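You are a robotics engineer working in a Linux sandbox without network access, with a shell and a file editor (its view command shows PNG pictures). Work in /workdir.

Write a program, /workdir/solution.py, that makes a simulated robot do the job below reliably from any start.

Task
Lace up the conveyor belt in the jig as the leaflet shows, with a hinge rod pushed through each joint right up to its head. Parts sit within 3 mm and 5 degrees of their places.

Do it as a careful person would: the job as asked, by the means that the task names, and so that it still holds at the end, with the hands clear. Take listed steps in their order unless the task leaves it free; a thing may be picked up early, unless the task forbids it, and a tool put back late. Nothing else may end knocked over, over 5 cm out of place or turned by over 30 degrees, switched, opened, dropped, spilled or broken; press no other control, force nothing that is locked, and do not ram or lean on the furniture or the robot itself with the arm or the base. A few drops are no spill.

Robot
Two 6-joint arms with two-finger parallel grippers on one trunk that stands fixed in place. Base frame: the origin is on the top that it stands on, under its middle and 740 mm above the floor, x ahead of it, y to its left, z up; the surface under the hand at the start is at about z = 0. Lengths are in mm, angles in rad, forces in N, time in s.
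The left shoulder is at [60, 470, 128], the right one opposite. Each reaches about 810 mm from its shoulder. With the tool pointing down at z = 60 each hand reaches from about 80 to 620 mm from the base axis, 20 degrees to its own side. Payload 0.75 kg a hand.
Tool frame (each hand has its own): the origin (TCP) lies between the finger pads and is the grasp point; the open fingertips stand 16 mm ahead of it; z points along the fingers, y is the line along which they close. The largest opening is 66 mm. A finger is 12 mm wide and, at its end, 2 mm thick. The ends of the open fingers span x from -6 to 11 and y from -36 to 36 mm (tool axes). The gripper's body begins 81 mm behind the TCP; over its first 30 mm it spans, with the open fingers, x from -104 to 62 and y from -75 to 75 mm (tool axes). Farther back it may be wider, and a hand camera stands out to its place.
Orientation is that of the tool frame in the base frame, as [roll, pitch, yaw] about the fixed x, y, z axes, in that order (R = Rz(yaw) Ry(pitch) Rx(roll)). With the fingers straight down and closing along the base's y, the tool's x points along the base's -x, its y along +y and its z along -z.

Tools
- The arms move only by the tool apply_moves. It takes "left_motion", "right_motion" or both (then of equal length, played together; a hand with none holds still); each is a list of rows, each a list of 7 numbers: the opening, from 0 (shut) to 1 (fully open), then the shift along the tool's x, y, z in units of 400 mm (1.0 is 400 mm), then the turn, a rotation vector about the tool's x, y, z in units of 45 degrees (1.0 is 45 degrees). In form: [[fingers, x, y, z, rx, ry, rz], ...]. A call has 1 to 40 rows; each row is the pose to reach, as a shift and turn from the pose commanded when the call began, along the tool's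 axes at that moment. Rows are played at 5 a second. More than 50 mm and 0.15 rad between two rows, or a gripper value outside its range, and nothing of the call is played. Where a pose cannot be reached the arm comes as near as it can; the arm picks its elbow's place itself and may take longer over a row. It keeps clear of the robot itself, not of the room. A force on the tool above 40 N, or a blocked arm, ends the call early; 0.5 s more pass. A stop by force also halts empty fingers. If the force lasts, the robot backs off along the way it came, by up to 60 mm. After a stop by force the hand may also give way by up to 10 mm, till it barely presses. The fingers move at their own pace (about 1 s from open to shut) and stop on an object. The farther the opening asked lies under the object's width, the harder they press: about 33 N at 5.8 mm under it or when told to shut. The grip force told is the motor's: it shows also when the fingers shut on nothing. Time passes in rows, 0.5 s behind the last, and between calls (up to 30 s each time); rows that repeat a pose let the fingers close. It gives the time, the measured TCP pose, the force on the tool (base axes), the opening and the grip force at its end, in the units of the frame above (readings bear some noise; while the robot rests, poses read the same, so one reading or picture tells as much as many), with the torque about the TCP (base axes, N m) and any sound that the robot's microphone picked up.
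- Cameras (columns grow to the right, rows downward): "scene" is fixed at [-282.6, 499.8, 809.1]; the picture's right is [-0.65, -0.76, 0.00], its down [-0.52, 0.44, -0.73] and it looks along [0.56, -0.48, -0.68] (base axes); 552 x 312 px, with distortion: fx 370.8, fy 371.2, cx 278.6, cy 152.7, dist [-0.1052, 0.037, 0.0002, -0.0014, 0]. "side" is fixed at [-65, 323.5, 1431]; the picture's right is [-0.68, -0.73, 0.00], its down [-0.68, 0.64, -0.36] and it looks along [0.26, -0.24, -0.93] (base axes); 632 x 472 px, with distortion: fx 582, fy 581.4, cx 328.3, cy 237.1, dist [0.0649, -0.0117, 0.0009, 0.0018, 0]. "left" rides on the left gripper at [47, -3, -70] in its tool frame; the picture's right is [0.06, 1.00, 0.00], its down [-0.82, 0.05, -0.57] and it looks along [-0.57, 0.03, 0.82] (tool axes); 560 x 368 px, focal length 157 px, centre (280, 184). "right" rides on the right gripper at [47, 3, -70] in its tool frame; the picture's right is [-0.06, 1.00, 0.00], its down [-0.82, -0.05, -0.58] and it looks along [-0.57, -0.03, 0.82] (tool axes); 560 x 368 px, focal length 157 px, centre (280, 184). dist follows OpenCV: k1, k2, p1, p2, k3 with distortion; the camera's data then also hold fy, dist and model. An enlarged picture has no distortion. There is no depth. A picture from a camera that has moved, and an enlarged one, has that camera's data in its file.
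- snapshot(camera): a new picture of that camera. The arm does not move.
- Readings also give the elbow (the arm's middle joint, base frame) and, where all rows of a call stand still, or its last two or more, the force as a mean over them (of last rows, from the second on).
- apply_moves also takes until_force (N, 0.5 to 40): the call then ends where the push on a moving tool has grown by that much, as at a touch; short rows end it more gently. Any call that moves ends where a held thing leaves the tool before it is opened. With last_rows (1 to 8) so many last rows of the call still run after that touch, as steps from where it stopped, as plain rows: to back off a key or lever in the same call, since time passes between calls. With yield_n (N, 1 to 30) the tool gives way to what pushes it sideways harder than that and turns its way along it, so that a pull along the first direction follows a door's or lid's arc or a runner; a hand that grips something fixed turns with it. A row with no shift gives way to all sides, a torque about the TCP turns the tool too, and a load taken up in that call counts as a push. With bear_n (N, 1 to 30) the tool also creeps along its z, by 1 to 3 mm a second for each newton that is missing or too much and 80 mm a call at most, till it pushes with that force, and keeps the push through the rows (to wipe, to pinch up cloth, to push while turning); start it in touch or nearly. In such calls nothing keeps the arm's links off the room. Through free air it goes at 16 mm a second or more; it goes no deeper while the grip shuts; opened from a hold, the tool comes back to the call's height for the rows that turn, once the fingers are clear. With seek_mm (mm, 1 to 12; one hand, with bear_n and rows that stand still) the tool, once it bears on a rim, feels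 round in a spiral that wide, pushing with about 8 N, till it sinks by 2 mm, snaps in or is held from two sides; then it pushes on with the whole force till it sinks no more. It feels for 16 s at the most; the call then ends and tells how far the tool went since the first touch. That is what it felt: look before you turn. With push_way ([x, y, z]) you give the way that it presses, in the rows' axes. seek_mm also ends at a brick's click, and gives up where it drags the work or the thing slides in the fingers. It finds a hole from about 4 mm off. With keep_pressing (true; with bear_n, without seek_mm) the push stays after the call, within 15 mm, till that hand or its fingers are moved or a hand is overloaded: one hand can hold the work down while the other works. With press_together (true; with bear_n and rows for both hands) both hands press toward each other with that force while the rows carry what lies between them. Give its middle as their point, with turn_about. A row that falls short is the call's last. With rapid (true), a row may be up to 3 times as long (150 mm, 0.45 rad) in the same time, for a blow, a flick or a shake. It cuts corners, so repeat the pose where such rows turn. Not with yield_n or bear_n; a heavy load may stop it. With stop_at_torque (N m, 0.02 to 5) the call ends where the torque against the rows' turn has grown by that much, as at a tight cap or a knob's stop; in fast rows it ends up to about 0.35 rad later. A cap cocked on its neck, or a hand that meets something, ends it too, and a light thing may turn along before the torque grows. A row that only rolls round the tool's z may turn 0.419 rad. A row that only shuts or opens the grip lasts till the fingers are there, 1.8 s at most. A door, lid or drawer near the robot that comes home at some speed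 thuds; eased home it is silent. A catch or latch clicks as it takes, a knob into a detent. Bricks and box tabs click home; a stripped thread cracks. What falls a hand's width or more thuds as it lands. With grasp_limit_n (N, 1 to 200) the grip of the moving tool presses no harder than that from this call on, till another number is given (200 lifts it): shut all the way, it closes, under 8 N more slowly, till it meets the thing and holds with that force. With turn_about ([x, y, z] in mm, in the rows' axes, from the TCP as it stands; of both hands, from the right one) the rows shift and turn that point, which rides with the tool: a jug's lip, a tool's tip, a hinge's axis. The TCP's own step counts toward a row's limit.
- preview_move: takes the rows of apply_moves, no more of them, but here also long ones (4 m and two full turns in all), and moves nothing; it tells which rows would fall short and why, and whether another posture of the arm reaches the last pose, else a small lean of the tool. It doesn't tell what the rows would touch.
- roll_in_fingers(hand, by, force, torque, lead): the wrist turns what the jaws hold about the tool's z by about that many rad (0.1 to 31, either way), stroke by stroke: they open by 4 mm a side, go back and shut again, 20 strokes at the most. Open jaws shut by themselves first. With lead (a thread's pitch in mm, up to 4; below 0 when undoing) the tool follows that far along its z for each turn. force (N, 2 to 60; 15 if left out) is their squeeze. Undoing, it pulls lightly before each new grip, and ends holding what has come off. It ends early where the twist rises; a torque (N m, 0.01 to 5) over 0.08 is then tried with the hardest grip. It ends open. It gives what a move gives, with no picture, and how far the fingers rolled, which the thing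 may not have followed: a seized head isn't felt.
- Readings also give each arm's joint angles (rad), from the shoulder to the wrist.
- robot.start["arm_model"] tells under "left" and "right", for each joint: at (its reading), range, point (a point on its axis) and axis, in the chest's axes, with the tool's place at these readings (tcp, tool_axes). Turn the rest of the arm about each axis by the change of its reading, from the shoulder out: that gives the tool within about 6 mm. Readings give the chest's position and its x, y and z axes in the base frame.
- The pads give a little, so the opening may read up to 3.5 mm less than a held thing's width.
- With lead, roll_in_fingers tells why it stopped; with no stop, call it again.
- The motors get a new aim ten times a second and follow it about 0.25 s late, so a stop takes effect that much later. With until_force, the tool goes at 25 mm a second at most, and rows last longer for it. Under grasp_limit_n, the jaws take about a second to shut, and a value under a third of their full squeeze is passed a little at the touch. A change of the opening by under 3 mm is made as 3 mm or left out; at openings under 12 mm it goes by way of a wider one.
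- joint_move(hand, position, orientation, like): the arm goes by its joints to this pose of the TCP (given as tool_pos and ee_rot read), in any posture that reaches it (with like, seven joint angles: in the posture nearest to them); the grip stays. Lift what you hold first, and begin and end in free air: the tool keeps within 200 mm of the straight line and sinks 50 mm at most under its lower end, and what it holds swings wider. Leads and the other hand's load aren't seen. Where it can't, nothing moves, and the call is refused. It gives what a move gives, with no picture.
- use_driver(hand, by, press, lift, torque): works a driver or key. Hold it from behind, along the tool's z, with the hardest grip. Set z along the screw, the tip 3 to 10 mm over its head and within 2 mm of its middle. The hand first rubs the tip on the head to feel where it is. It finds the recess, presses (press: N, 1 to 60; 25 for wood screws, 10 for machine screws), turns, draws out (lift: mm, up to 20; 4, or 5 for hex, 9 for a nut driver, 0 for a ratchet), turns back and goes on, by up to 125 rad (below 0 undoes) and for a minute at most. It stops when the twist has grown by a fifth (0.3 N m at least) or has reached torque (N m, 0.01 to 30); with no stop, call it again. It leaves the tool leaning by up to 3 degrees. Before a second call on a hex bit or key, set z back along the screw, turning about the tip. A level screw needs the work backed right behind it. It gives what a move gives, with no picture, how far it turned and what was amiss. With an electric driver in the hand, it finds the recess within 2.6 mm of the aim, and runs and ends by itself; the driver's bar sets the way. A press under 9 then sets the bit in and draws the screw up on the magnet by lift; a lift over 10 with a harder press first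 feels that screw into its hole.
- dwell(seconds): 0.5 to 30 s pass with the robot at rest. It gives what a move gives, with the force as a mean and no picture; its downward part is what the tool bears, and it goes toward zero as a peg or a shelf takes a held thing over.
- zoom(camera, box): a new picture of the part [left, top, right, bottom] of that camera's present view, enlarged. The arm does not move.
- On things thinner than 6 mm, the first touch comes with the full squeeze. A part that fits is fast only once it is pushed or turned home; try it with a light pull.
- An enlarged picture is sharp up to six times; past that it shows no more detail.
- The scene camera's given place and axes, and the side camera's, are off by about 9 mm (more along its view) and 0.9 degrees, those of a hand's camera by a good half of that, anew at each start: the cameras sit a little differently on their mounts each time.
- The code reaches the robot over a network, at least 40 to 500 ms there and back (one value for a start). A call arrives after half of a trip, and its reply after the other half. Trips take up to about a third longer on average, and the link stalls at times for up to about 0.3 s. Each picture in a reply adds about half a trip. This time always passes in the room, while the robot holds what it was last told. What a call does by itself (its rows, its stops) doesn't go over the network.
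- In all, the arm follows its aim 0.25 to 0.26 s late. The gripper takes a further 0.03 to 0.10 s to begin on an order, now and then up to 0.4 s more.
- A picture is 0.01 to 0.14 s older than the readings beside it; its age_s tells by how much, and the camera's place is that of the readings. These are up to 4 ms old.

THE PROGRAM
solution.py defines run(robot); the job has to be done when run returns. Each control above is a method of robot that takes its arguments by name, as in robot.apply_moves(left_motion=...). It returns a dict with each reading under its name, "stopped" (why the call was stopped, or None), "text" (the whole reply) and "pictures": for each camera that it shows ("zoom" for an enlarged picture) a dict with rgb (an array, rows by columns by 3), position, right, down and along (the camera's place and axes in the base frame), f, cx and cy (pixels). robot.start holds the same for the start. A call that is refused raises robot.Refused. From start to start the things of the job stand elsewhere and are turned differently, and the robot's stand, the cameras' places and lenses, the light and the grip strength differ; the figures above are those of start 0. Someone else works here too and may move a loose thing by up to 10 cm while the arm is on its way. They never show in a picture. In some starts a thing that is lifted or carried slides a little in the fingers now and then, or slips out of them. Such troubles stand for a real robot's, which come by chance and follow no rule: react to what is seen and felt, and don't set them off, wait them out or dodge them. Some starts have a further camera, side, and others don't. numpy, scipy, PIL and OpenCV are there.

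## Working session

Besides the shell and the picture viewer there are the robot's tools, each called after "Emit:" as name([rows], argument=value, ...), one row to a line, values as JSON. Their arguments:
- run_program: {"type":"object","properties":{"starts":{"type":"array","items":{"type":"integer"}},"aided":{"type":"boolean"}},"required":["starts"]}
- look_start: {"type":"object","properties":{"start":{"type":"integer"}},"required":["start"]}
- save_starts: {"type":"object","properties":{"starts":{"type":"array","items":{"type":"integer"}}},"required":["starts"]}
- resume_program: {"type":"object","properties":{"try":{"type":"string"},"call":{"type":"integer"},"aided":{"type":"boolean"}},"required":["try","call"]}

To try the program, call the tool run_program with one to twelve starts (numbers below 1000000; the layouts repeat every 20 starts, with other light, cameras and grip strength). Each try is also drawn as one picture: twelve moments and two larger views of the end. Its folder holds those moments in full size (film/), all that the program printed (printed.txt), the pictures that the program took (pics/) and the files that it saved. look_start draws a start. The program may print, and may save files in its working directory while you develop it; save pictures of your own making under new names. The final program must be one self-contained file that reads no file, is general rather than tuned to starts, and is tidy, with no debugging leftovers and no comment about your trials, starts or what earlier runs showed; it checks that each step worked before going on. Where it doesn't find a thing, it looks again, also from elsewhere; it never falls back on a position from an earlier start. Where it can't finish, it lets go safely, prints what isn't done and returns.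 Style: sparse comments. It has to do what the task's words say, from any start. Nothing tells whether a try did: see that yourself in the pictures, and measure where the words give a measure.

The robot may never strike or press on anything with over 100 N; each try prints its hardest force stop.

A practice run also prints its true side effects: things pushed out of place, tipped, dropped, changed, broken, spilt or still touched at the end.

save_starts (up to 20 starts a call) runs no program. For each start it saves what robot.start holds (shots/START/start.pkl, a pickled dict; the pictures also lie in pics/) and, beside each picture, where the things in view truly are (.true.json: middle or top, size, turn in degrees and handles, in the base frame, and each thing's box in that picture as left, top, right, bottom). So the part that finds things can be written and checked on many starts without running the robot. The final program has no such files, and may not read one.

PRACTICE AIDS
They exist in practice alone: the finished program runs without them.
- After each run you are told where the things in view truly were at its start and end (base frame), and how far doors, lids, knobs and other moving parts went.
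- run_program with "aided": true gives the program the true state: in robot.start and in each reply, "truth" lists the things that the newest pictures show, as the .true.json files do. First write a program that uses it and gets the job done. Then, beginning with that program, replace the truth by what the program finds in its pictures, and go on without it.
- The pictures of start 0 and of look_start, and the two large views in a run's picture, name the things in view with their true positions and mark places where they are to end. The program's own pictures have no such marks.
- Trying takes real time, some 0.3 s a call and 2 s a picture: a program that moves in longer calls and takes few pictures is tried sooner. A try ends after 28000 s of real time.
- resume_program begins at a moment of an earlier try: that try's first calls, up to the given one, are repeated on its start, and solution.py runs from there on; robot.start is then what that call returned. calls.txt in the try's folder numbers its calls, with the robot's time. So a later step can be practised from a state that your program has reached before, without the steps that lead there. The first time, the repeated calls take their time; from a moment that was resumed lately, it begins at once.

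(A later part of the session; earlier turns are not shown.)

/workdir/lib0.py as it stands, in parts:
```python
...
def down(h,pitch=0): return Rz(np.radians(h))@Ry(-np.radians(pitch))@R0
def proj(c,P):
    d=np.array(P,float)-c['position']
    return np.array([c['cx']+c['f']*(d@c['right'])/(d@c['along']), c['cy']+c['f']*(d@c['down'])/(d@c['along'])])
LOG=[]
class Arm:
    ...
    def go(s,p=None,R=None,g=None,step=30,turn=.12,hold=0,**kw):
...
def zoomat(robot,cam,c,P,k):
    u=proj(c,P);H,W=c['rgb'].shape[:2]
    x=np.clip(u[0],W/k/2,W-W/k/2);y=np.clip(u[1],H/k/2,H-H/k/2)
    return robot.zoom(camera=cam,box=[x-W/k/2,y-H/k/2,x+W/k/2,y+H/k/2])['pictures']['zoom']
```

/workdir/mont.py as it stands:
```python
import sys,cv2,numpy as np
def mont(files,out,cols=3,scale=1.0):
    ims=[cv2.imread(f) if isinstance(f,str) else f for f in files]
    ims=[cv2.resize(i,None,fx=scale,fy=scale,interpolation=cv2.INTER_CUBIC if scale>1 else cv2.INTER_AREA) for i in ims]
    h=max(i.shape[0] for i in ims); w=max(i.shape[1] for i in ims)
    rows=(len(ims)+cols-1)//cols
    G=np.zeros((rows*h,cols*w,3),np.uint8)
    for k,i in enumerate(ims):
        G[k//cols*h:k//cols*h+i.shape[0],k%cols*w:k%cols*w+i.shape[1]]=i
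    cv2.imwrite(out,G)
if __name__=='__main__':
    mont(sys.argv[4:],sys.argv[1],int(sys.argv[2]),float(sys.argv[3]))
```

View /workdir/pics/a.png

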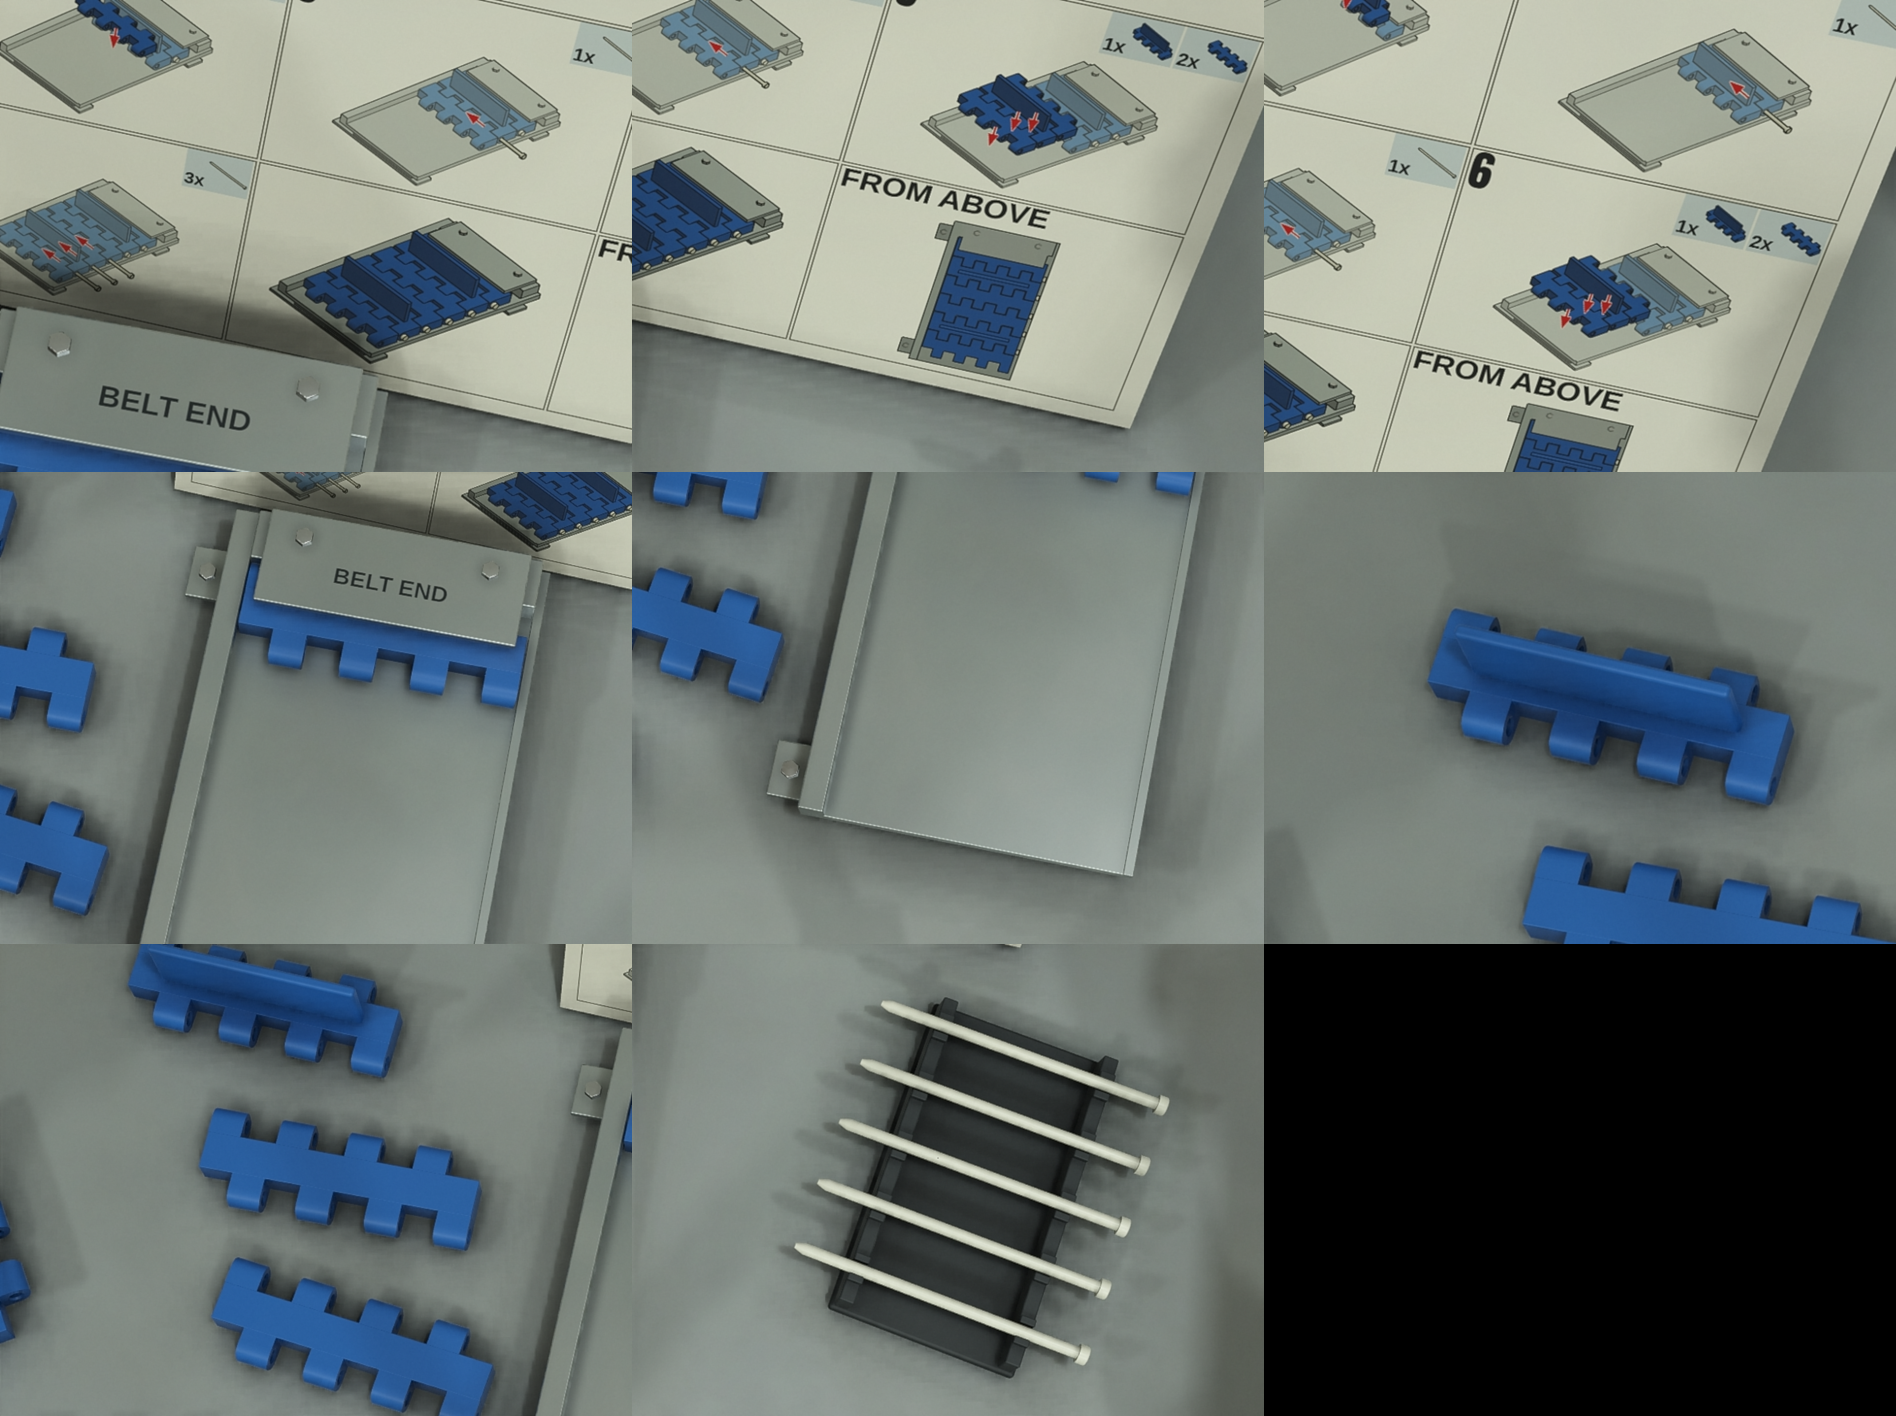

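View /workdir/pics/b.png

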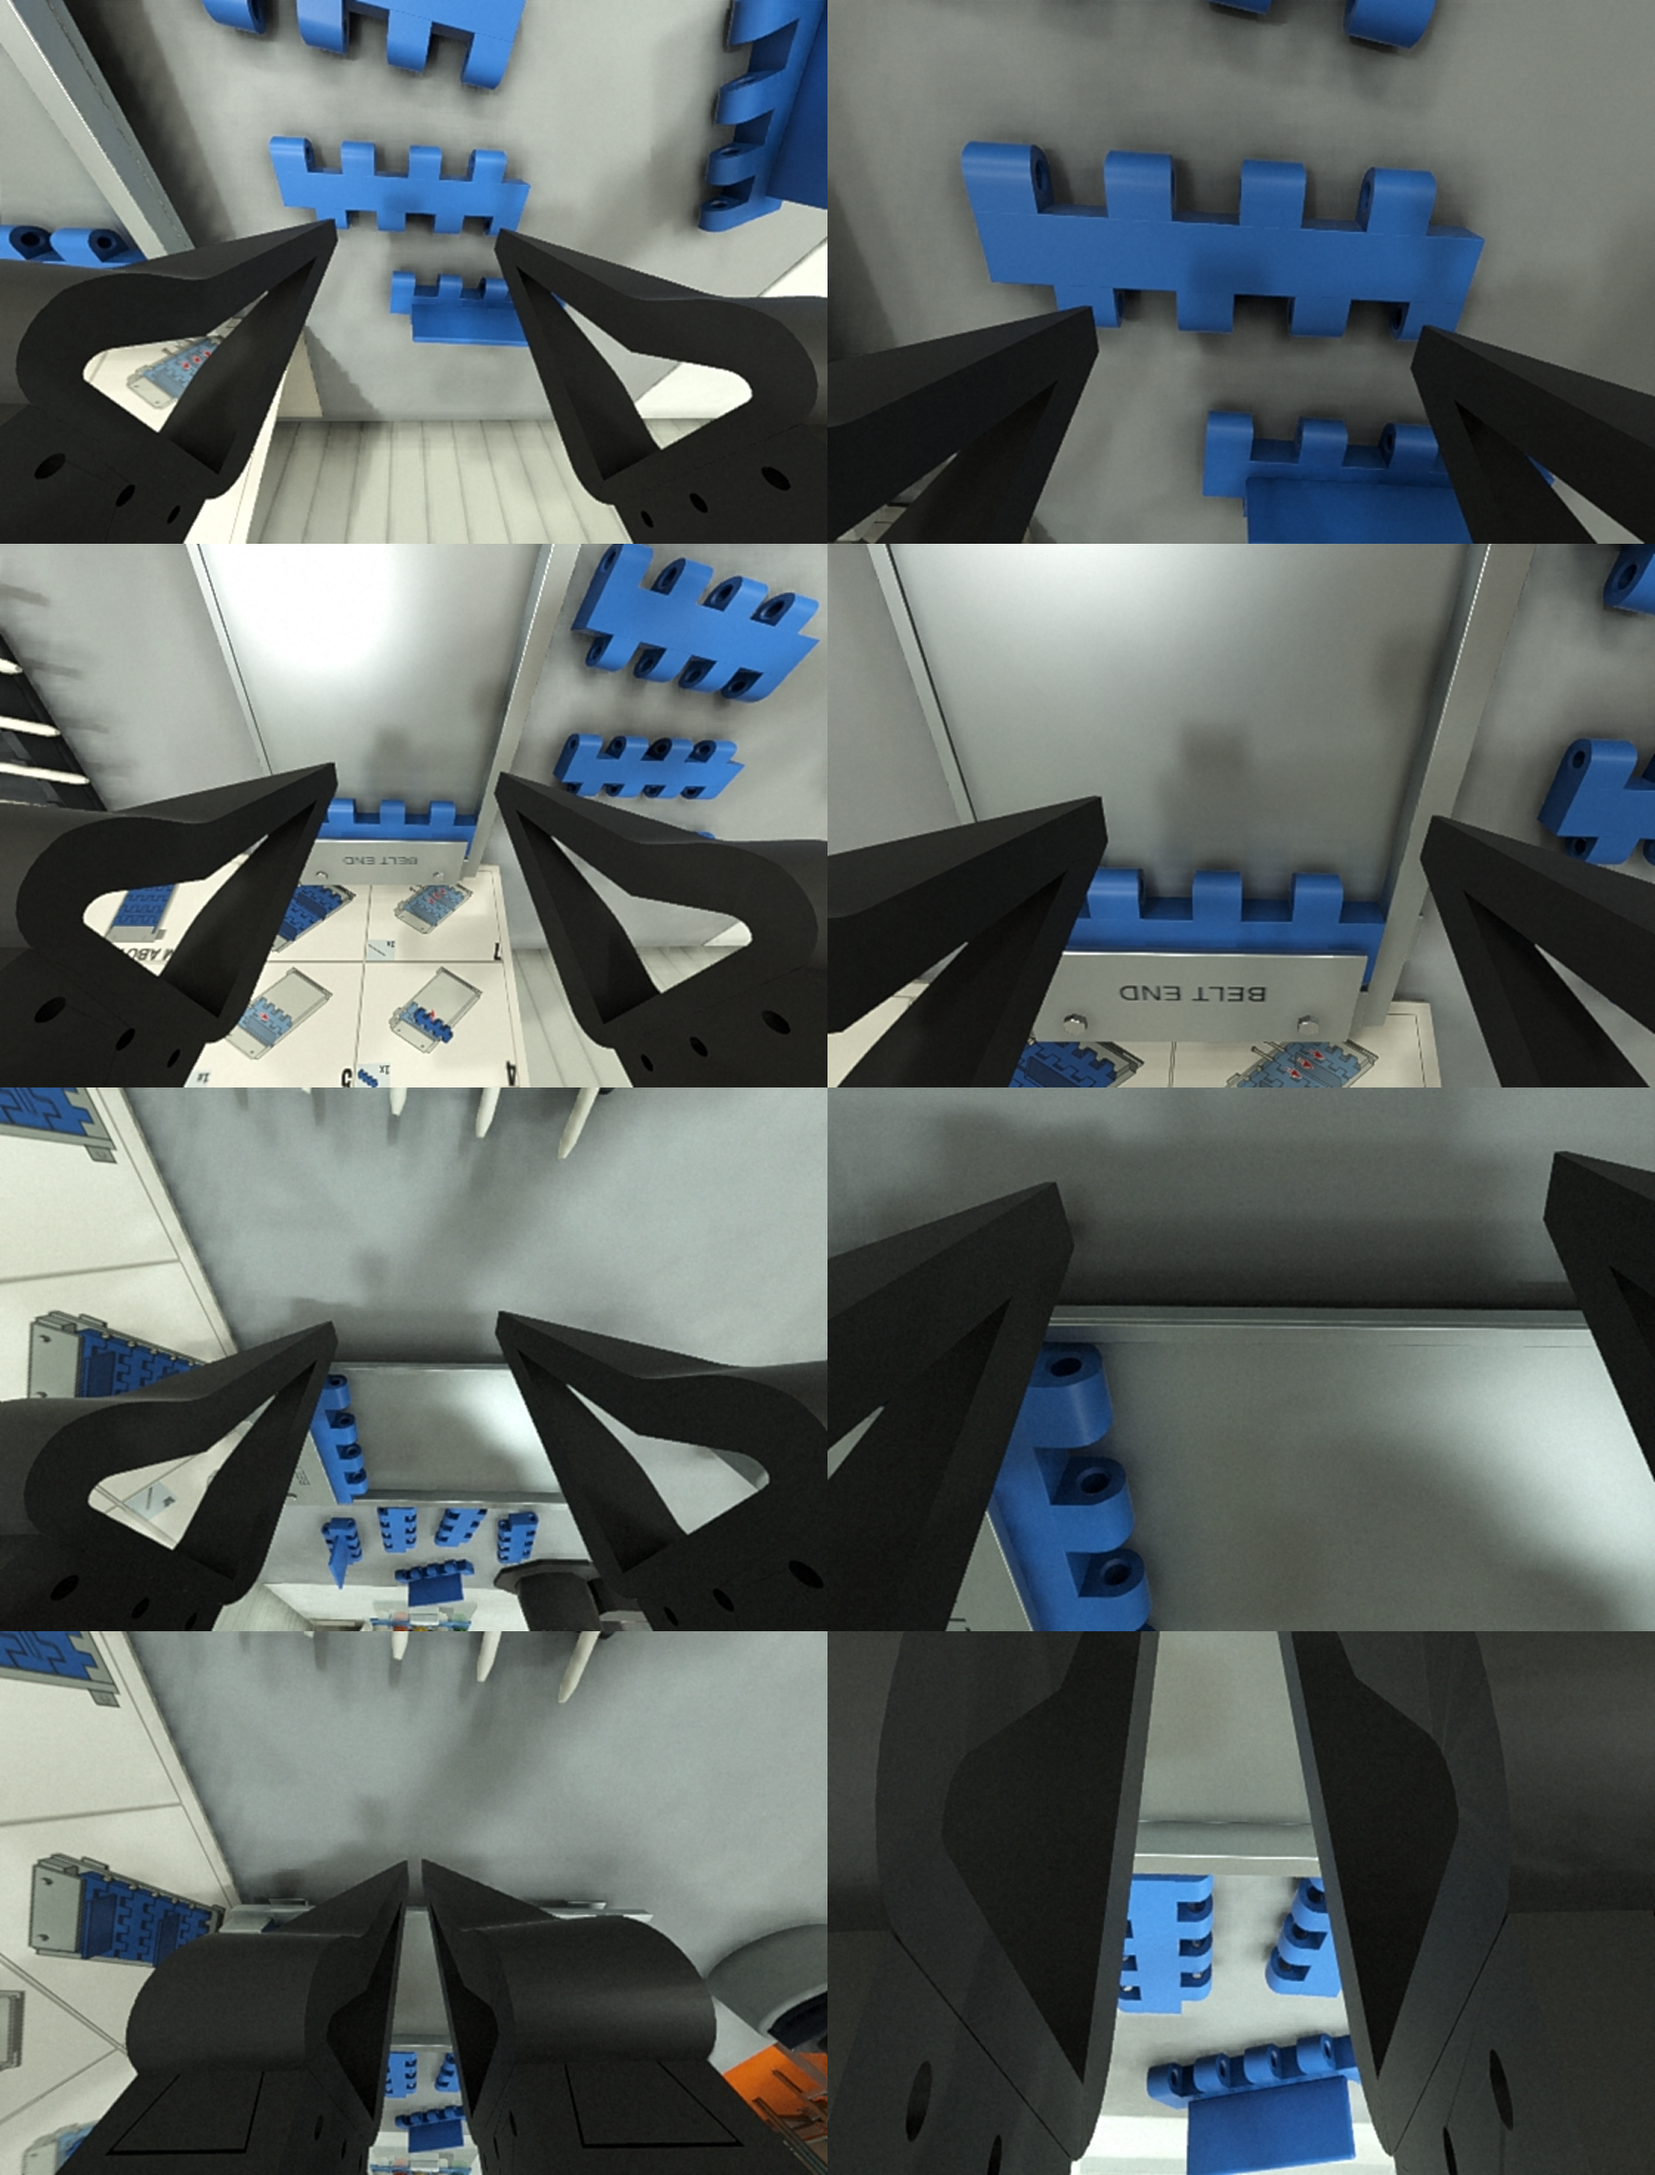

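```bash
cd /workdir
cat > e2.py <<'EOF'
def shot(robot,cam,boxes=()):
    out=[robot.snapshot(camera=cam)['pictures'][cam]]
    for b in boxes: out.append(robot.zoom(camera=cam,box=b)['pictures']['zoom'])
    return out
def run(robot):
    L=Arm(robot,'left');Rr=Arm(robot,'right')
    c=robot.start['pictures']['scene']
    for P in ((400,-60,10),(380,90,20),(180,-60,10),(180,90,20),(357,160,8),(450,296,26),(256,-200,25),(256,-330,25)):
        zoomat(robot,'scene',c,P,6)
    Rr.go((330,-300,200),down(90))
    Rr.go((330,-180,160),down(90,30))
    Rr.go((350,-120,75),down(90,35))
    shot(robot,'right',[(160,0,440,184)])
    Rr.go((350,-30,75),down(90,0))
    shot(robot,'right',[(160,0,440,184),(190,60,330,152)])
    Rr.go((300,-40,110),down(60,-20))
    shot(robot,'right',[(140,0,420,184)])
    Rr.go((300,-300,200),down(90))
    Rr.go((326,-290,90),down(90,-20))
    shot(robot,'right',[(140,0,420,184)])
    Rr.go((300,-300,200),down(90))
    L.go((330,200,230),down(0))
    L.go((350,30,150),down(0,-25))
    shot(robot,'left',[(140,0,420,184)])
    L.go((390,30,80),down(0,0))
    shot(robot,'left',[(140,0,420,184)])
    L.go((190,30,80),down(0,0))
    shot(robot,'left',[(140,0,420,184)])
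    L.go((300,300,250),down(0))
    for g in (1,.6,.3,0):
        L.go(g=g,hold=3)
        shot(robot,'left',[(190,110,370,228)])
    c=robot.start['pictures']['scene']
    L.go((250,150,150),down(45),g=1)
    zoomat(robot,'scene',c,(250,150,190),6)
    L.go((250,150,150),down(135),g=1)
    zoomat(robot,'scene',c,(250,150,190),6)
    pickle.dump(LOG,open('log.pkl','wb'))
EOF
cat lib0.py e2.py > solution.py
```

```text
(no output)
```

Emit:
run_program(starts=[1])

```text
start 1: the program ran to its end; ended at 47 s after 52 calls; force stops 0; side effects: none; picture: runs/006_start1/film.png
truly, at the start (base frame, mm): flight module middle [295.0, 432.0, 26.0], turned -147.0 degrees; hinge rod middle [256.0, -262.0, 25.0], turned -11.0 degrees; flat belt module middle [175.0, 269.0, 8.0], turned 101.0 degrees; hinge rod middle [292.0, -269.0, 25.0], turned 169.0 degrees; flat belt module middle [267.0, 202.0, 8.0], turned -97.0 degrees; hinge rod middle [326.0, -275.0, 25.0], turned 169.0 degrees; flight module middle [450.0, 296.0, 26.0], turned 87.0 degrees; hinge rod middle [361.0, -282.0, 25.0], turned 169.0 degrees; flat belt module middle [357.0, 231.0, 8.0], turned -90.0 degrees; hinge rod middle [395.0, -288.0, 25.0], turned 169.0 degrees; rod rack middle [326.0, -276.0, 13.0], turned -101.0 degrees; probe chart middle [584.0, -855.0, 133.0], turned -90.0 degrees; leaflet middle [568.0, -78.0, 133.0], turned -92.0 degrees
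truly, at the end (base frame, mm): flight module middle [295.0, 432.0, 26.0], turned -147.0 degrees; hinge rod middle [256.0, -262.0, 25.0], turned -11.0 degrees; flat belt module middle [175.0, 269.0, 8.0], turned 101.0 degrees; hinge rod middle [292.0, -269.0, 25.0], turned 169.0 degrees; flat belt module middle [267.0, 202.0, 8.0], turned -97.0 degrees; hinge rod middle [326.0, -275.0, 25.0], turned 169.0 degrees; flight module middle [450.0, 296.0, 26.0], turned 87.0 degrees; hinge rod middle [361.0, -282.0, 25.0], turned 169.0 degrees; flat belt module middle [357.0, 231.0, 8.0], turned -90.0 degrees; hinge rod middle [395.0, -288.0, 25.0], turned 169.0 degrees; rod rack middle [326.0, -276.0, 13.0], turned -101.0 degrees; leaflet middle [568.0, -78.0, 133.0], turned -92.0 degrees
 -3.9, 1.0] q [0.677, 0.222, 0.0, 1.951, 0.723, 0.709, -1.393] w 66.0 None []
right cmd [350. -30.  75.] err [ 1.1 -4.4 -4.5] [-0.8 -0.1  0.4] F [-5.5, -8.6, -0.4] q [0.986, 0.663, 0.0, 1.101, -0.01, 1.388, -0.59] w 66.0 None []
right cmd [300. -40. 110.] err [ 4.1 -4.5 -4.9] [-1.2 -0.6  0.4] F [-6.7, -11.9, -2.5] q [1.058, 0.829, 0.0, 0.724, -0.017, 1.951, 0.002] w 66.0 None []
right cmd [ 300. -300.  200.] err [ 0.9  0.  -1.1] [-0.8 -0.4 -0.2] F [4.5, 3.9, 2.6] q [0.625, -0.204, 0.0, 1.894, -0.016, 1.457, -0.942] w 66.0 None []
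right cmd [ 326. -290.   90.] err [ 0.3 -2.9  2.6] [ 0.1 -0.3 -0.2] F [-1.0, -1.3, 0.8] q [0.745, 0.12, 0.0, 1.929, -0.264, 1.339, -0.728] w 66.0 None []
right cmd [ 300. -300.  200.] err [ 0.2 -0.9 -7.4] [-1.3  0.2 -0.1] F [-0.6, 0.1, -4.0] q [0.625, -0.195, 0.0, 1.904, -0.017, 1.449, -0.942] w 66.0 None []
left cmd [330. 200. 230.] err [-0.9  3.8 -1.2] [0.8 0.4 0.1] F [-4.0, 5.0, -4.3] q [0.782, 0.073, 0.0, 1.478, -0.003, 1.606, 0.782] w 66.0 None []
left cmd [350.  30. 150.] err [ 1.9 10.9 -0.7] [ 0.8 -1.3  0.2] F [-6.0, 6.2, 0.9] q [0.859, 0.993, 0.0, 0.274, 0.36, 2.135, 1.018] w 66.0 None []
left cmd [390.  30.  80.] err [  2.2  10.2 -10.9] [ 1.5 -0.1  0. ] F [10.0, -12.6, 0.1] q [0.92, 0.759, 0.0, 0.932, -0.017, 1.471, 0.92] w 66.0 None []
left cmd [190.  30.  80.] err [ 2.2  8.7 -9.8] [ 1.4 -1.2 -0.4] F [2.5, -9.0, -1.3] q [1.285, 0.414, 0.0, 1.531, -0.028, 1.215, 1.288] w 66.0 None []
left cmd [300. 300. 250.] err [-2.8  7.2 -4. ] [ 0.8 -0.4  0.1] F [-0.5, -0.3, -3.9] q [0.613, -0.234, 0.0, 1.765, -0.016, 1.614, 0.613] w 66.0 None []
left cmd [300. 300. 250.] err [-2.8  7.1 -2.9] [ 0.7 -0.4 -0. ] F [0.3, -0.5, -3.8] q [0.613, -0.234, 0.0, 1.763, -0.014, 1.614, 0.611] w 66.0 None []
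left cmd [300. 300. 250.] err [-2.7  7.1 -2.4] [ 0.6 -0.6  0. ] F [1.7, -0.8, -2.0] q [0.613, -0.236, 0.0, 1.761, -0.014, 1.614, 0.611] w 39.9 None []
left cmd [300. 300. 250.] err [-2.7  7.4 -2. ] [ 0.7 -0.7  0. ] F [-0.2, 0.1, -3.0] q [0.613, -0.237, 0.0, 1.761, -0.016, 1.616, 0.611] w 20.1 None []
left cmd [300. 300. 250.] err [-2.7  7.4 -1.5] [ 0.7 -0.7  0. ] F [-1.2, -0.2, -2.6] q [0.613, -0.237, 0.0, 1.759, -0.017, 1.618, 0.611] w 0.0 None []
left cmd [250. 150. 150.] err [ 1.3 12.  -1.3] [ 0.8 -1.1 -0.2] F [-2.4, 5.7, -1.5] q [1.028, 0.045, 0.0, 1.784, -0.024, 1.314, 1.815] w 66.0 None []
left cmd [250. 150. 150.] err [ 0.8 10.1 -1. ] [  0.9  -1.1 -19.7] F [-1.5, 1.2, 0.1] q [1.033, 0.047, 0.0, 1.782, -0.026, 1.312, 3.051] w 66.0 None []
```

```bash
cd /workdir; P=runs/006_start1/pics; ls $P/*.png | xargs -n1 basename | tr '\n' ' '; python3 mont.py pics/a.png 3 1 $P/00[1-8]_zoom.png $(ls $P/*zoom.png | tail -1);  python3 mont.py pics/b.png 3 1 $(ls $P/0[1-4]*.png | head -15)
```

```text
000_left.png 000_right.png 000_scene.png 000_side.png 001_zoom.png 002_zoom.png 003_zoom.png 004_zoom.png 005_zoom.png 006_zoom.png 007_zoom.png 008_zoom.png 013_right.png 014_zoom.png 017_right.png 018_zoom.png 019_zoom.png 021_right.png 022_zoom.png 026_right.png 027_zoom.png 032_left.png 033_zoom.png 035_left.png 036_zoom.png 039_left.png 040_zoom.png 043_left.png 045_zoom.png 047_left.png 048_zoom.png 050_left.png 051_zoom.png 054_left.png 055_zoom.png 057_zoom.png 060_zoom.png 
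```

View /workdir/pics/a.png

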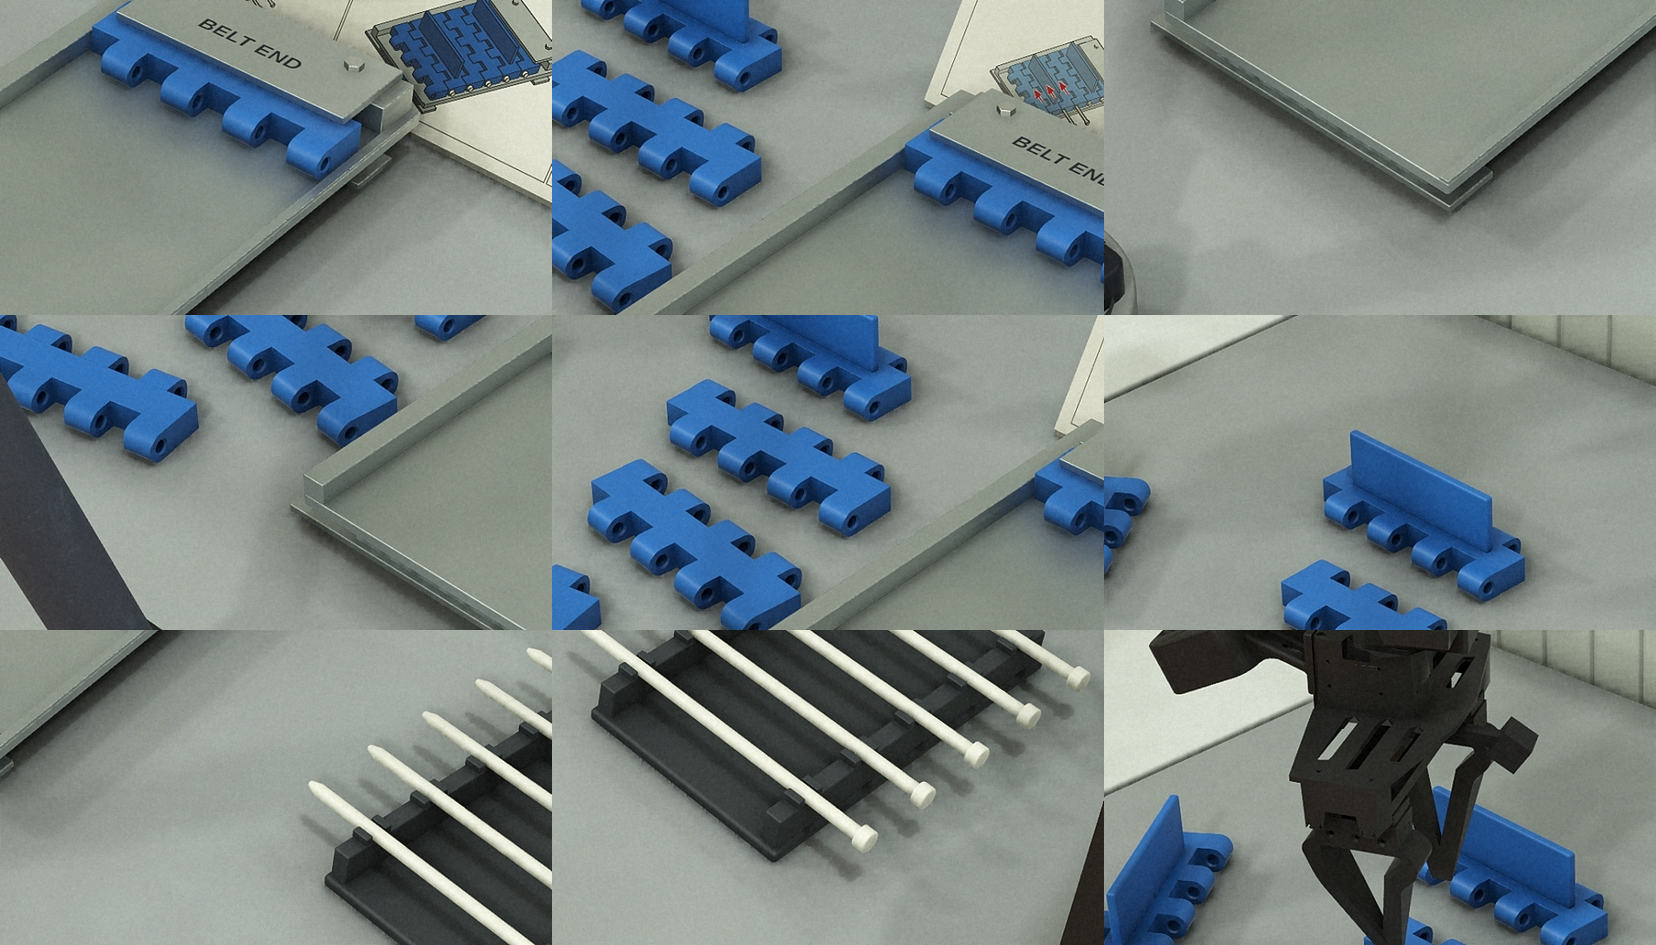

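View /workdir/pics/b.png

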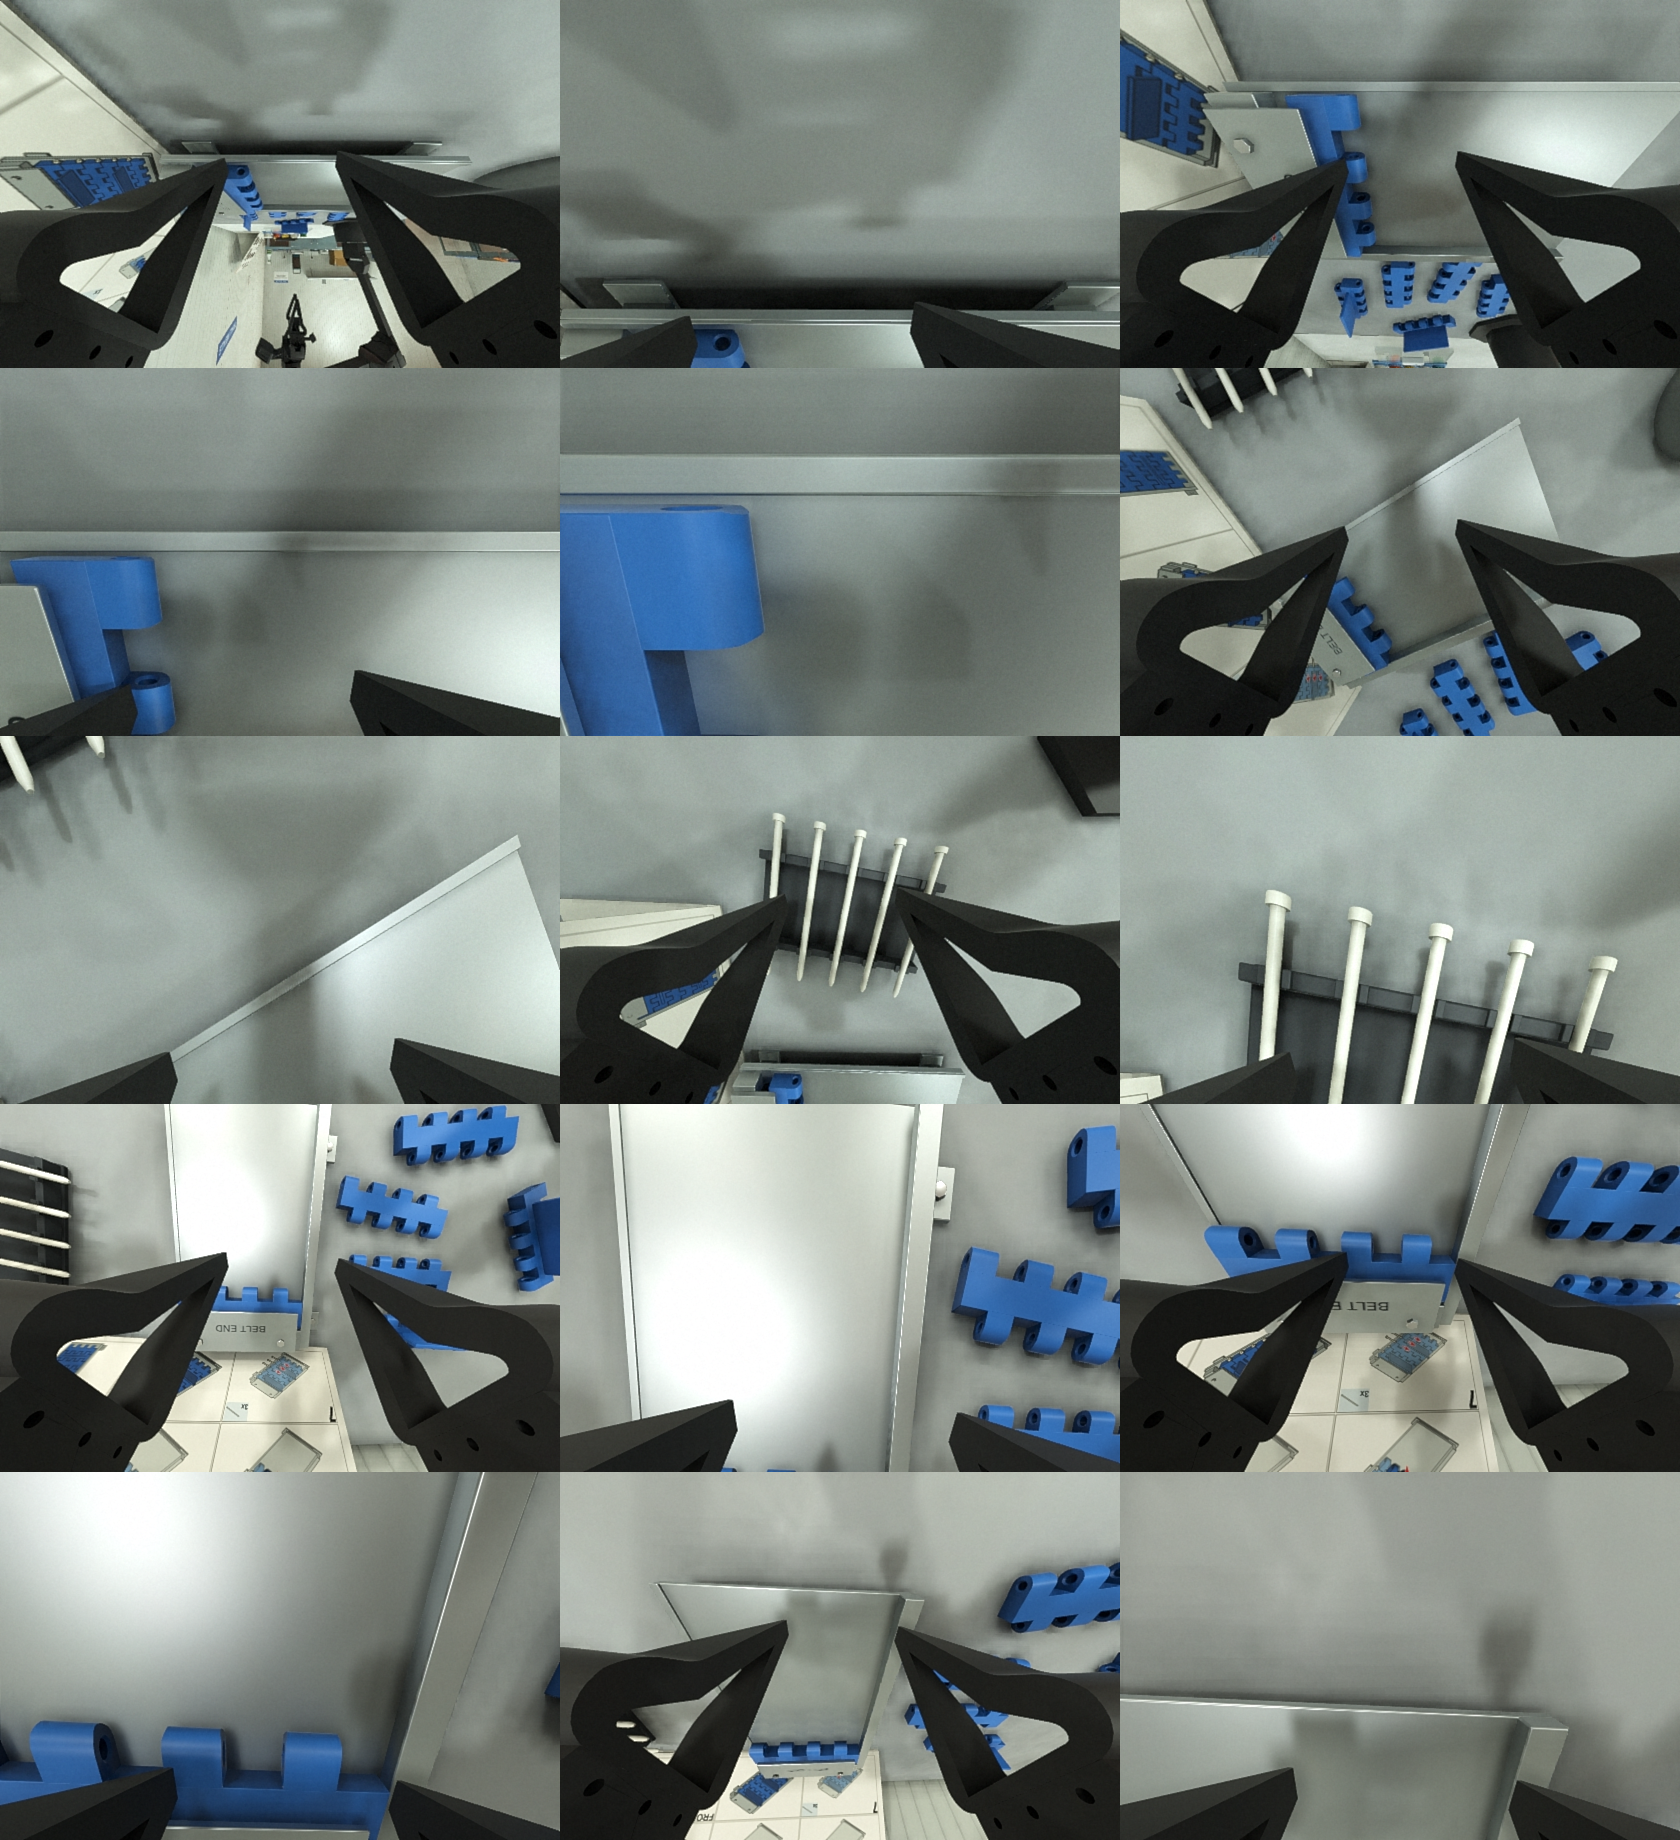

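```bash
mkdir -p /workdir/dev; cd /workdir; cat > dev/v0.py <<'EOF'
import numpy as np, cv2, json, pickle
from scipy.spatial.transform import Rotation as Rot
from scipy.optimize import least_squares
from scipy import ndimage as ndi
def pose(p=(0,0,0),r=(0,0,0)):
    T=np.eye(4);T[:3,:3]=Rot.from_rotvec(r).as_matrix();T[:3,3]=p;return T
def flat(x,y,z,h): return pose((x,y,z),(0,0,np.radians(h)))
def tr(T,P): return np.asarray(P,float)@T[:3,:3].T+T[:3,3]
inv=np.linalg.inv
def load(f):
    d=json.load(open(f.replace('.png','.json')));d['rgb']=cv2.imread(f)[...,::-1].copy();return d
class View:
    def __init__(s,d):
        if isinstance(d,str): d=load(d)
        s.rgb=d['rgb'];s.f=d['f'];s.fy=d.get('fy',s.f);s.c=np.array([d['cx'],d['cy']]);s.dist=d.get('dist')
        s.T=np.eye(4);s.T[:3,:3]=Rot.from_matrix(np.array([d['right'],d['down'],d['along']]).T).as_matrix();s.T[:3,3]=d['position']
        s.h,s.w=s.rgb.shape[:2]
        I=s.rgb.astype(np.float32)
        s.diff=I[...,2]-I[...,0];s.ratio=s.diff/(I[...,2]+I[...,0]+20)
    def px(s,P):
        x=P[...,:2]/np.maximum(P[...,2:],1)
        if s.dist is not None:
            k1,k2,p1,p2,k3=s.dist;r2=(x**2).sum(-1,keepdims=True);a,b=x[...,:1],x[...,1:]
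            x=x*(1+k1*r2+k2*r2**2)+np.concatenate([2*p1*a*b+p2*(r2+2*a*a),p1*(r2+2*b*b)+2*p2*a*b],-1)
        return x*[s.f,s.fy]+s.c-0.5
def box(x0,x1,y0,y1,z0,z1): return np.array([[x,y,z] for x in (x0,x1) for y in (y0,y1) for z in (z0,z1)],float)
def module(flight=False,b=10,kw=18,R=8,hp=19,L=75.5,fl=(2.5,62,52),sides=(1,-1)):
    parts=[box(-b,b,-L,L,0,16)]
    a=np.linspace(-np.pi/2,np.pi/2,11)
    prof=np.vstack([np.c_[hp+R*np.cos(a),8+8*np.sin(a)],[[b-1,16],[b-1,0]]])
    for s in sides:
        for k in range(4):
            y=66.5-38*k
            parts.append(np.array([[s*x,s*(y+e),z] for e in (-kw/2,kw/2) for x,z in prof]))
    if flight: parts.append(box(-fl[0],fl[0],-fl[1],fl[1],15,fl[2]))
    return parts
def outline(v,M,parts,hide=(),step=4):
    """part index, vertex pair, fraction of silhouette samples"""
    mask=np.zeros((v.h,v.w),np.uint8);hid=mask.copy();out=[]
    for P in hide:
        C=tr(M,P)
        if C[:,2].min()>5: cv2.fillConvexPoly(hid,cv2.convexHull(np.round(v.px(C)*16).astype(np.int32)),1,shift=4)
    S=[]
    for k,P in enumerate(parts):
        C=tr(M,P)
        if C[:,2].min()<5: continue
        U=v.px(C);idx=cv2.convexHull(U.astype(np.float32),returnPoints=False)[:,0]
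        cv2.fillConvexPoly(mask,np.round(U[idx]*16).astype(np.int32),1,shift=4)
        for i,j in zip(idx,np.roll(idx,-1)):
            e=U[j]-U[i];l=np.hypot(*e)
            if l<.3: continue
            n=min(int(l/step)+1,200);nrm=np.array([e[1],-e[0]])/l
            for t in (np.arange(n)+.5)/n: S.append((k,i,j,t,*nrm,*(U[i]+t*e),min(1,l/n/step)))
    S=np.array(S);u=S[:,6:8];n=S[:,4:6]
    ok=(u[:,0]>4)&(u[:,0]<v.w-5)&(u[:,1]>4)&(u[:,1]<v.h-5);S=S[ok];u=u[ok];n=n[ok]
    t=n[:,::-1]*[1,-1];ok=np.ones(len(S),bool)
    for o in (n*2,n*2.5+t*1.5,n*2.5-t*1.5):
        q=np.round(u+o).astype(int);ok&=(mask[q[:,1],q[:,0]]==0)&(hid[q[:,1],q[:,0]]==0)
    return S[ok]
def pts(S,parts): return np.array([parts[int(k)][int(i)]*(1-t)+parts[int(k)][int(j)]*t for k,i,j,t in S[:,:4]])
def search(v,u,n,reach):
    ts=np.arange(-reach-3,reach+3.01,.5);q=u[:,None]+n[:,None]*ts[:,None]
    sm=lambda I:cv2.remap(I,q[...,0].astype(np.float32),q[...,1].astype(np.float32),cv2.INTER_LINEAR,borderMode=cv2.BORDER_REPLICATE)
    D=ndi.gaussian_filter1d(sm(v.diff),1.4,axis=1,order=1);Q=sm(v.ratio)
    G=np.zeros_like(D);ok=(Q[:,:-12]>.33)&(Q[:,12:]<.33);G[:,6:-6]=np.where(ok,-D[:,6:-6],0)
    i=np.argmax(G/(1+(ts/reach)**2),1);r=np.arange(len(u));i=np.clip(i,1,len(ts)-2)
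    a,b,c=-D[r,i-1],-D[r,i],-D[r,i+1]
    off=ts[i]+.5*np.clip(.5*(a-c)/np.minimum(a-2*b+c,-1e-6),-1,1)
    return off,G[r,i]>1.5
def fit(v,M,parts,hide=(),reaches=(20,12,8,5,3,3),rot_sig=.2):
    M0=M
    for reach in reaches:
        S=outline(v,M,parts,hide);off,ok=search(v,S[:,6:8],S[:,4:6],reach)
        S=S[ok];P=pts(S,parts);n=S[:,4:6];tg=S[:,6:8]+n*off[ok,None];w=np.sqrt(S[:,8])
        f=lambda x:np.r_[w*((v.px(tr(M@pose(x[:3],x[3:]),P))-tg)*n).sum(1),x[3:]/(rot_sig if reach<9 else .01)]
        r=least_squares(f,np.zeros(6),loss='cauchy',f_scale=reach/6,x_scale=[1,1,1,.01,.01,.01])
        M=M@pose(r.x[:3],r.x[3:])
    return M,S,tg,r.fun[:-3],ok.mean()
def wire(v,M,parts,im,k=1,col=(0,0,255),hull=False):
    for P in parts:
        U=(v.px(tr(M,P))+.5)*k-.5
        if len(P)==8 and not hull:
            for i in range(8):
                for b in (1,2,4):
                    if not i&b: cv2.line(im,tuple(np.round(U[i]*16).astype(int)),tuple(np.round(U[i|b]*16).astype(int)),col,1,cv2.LINE_AA,4)
        else: cv2.polylines(im,[cv2.convexHull(np.round(U*16).astype(np.int32))],True,col,1,cv2.LINE_AA,4)
def big(v,k): return cv2.resize(v.rgb[...,::-1],None,fx=k,fy=k,interpolation=cv2.INTER_CUBIC)
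def desc(T): return np.r_[T[:3,3],Rot.from_matrix(T[:3,:3]).as_euler('xyz',degrees=True)].round(2)
def coarse(v,T,parts,rng=60):
    M=inv(v.T)@T;m=np.zeros((v.h,v.w),np.float32)
    for P in parts: cv2.fillConvexPoly(m,cv2.convexHull(np.round(v.px(tr(M,P))).astype(np.int32)),1)
    t=m-(cv2.dilate(m,np.ones((15,15)))-m)
    B=cv2.copyMakeBorder((v.ratio>.33).astype(np.float32),rng,rng,rng,rng,cv2.BORDER_CONSTANT)
    s=cv2.matchTemplate(B,t,cv2.TM_CCORR);j,i=np.unravel_index(s.argmax(),s.shape)
    d=np.array([i-rng,j-rng])/v.f
    return pose(r=(-d[1],d[0],0))@M
EOF
cat > dev/t1.py <<'EOF'
import sys;sys.path.insert(0,'dev');sys.path.insert(0,'.')
from v0 import *;from mont import mont
np.set_printoptions(suppress=True,linewidth=200)
A='runs/005_start1/pics/';B='runs/006_start1/pics/'
cases=[(A+'006_zoom.png',flat(450,296,0,-3),True),(A+'007_zoom.png',flat(357,231,0,0),False),(B+'005_zoom.png',flat(357,231,0,0),False),(B+'006_zoom.png',flat(450,296,0,-3),True),(A+'013_zoom.png',flat(357,231,0,0),False),(A+'012_left.png',flat(357,231,0,0),False),(A+'015_left.png',flat(267,202,0,-7),False)]
ims=[];data=[]
for f,T,fl in cases:
    v=View(f);parts=module(fl);M=coarse(v,T,parts,110 if 'zoom' in f else 20)
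    M,S,tg,res,fr=fit(v,M,parts)
    print(f,desc(v.T@M),len(S),fr.round(2),np.median(abs(res)).round(2),np.median(res).round(2))
    im=big(v,1);wire(v,M,parts,im,1,hull=True);ims.append(im);data.append((v,M,S,tg,fl))
def F(x):
    out=[]
    for k,(v,M,S,tg,fl) in enumerate(data):
        parts=module(fl,b=x[0],kw=x[1],R=x[2],fl=(x[3],x[4],x[5]));y=x[7+6*k:13+6*k]
        out.append(((v.px(tr(M@pose(y[:3],y[3:]),pts(S,parts)))-tg)*S[:,4:6]).sum(1)+x[6])
    return np.concatenate(out)
r=least_squares(F,np.r_[10,18,8,2.5,62,52,0,np.zeros(6*len(data))],loss='cauchy',f_scale=.4,x_scale='jac')
print(r.x[:7].round(2),np.median(abs(r.fun)))
for k,(v,M,*_) in enumerate(data):y=r.x[7+6*k:13+6*k];print(desc(v.T@M@pose(y[:3],y[3:])))
mont(ims[:6],'pics/a.png',3)
EOF
python3 dev/t1.py
```

```text
runs/005_start1/pics/006_zoom.png [457.02 285.06  -1.13  -0.03  -0.48  -2.56] 321 0.96 0.24 0.03
runs/005_start1/pics/007_zoom.png [362.45 218.79   1.24   0.15   1.67   0.17] 299 1.0 0.17 -0.03
runs/006_start1/pics/005_zoom.png [366.71 208.21 -15.49  -0.71  -0.21  -0.01] 196 1.0 0.16 0.01
runs/006_start1/pics/006_zoom.png [466.52 278.74 -20.85  -0.51  -0.62  -2.5 ] 165 0.94 0.19 0.03
runs/005_start1/pics/013_zoom.png [354.3  229.15  -0.43  -1.24   0.13   0.28] 317 0.9 0.33 0.1
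runs/005_start1/pics/012_left.png [354.1  229.11  -0.59  -1.18   1.44   0.26] 185 0.98 0.21 0.08
runs/005_start1/pics/015_left.png [263.31 199.96  -6.03  -1.07  -0.3   -6.67] 180 1.0 0.17 0.07
[10.48 18.23  7.99  2.08 61.5  52.33 -0.36] 0.1460883442265411
[455.27 283.77   3.12  -0.51  -0.23  -2.82]
[361.88 218.21   3.49  -0.42   0.18  -0.08]
[364.45 205.9  -13.28  -0.83  -0.76  -0.23]
[460.46 272.86 -15.67  -0.79  -0.78  -2.93]
[354.28 229.13  -0.25  -1.29  -0.67   0.22]
[354.14 229.09  -0.08  -1.34  -0.24   0.23]
[263.54 198.5   -4.45  -1.4   -0.22  -6.63]
```

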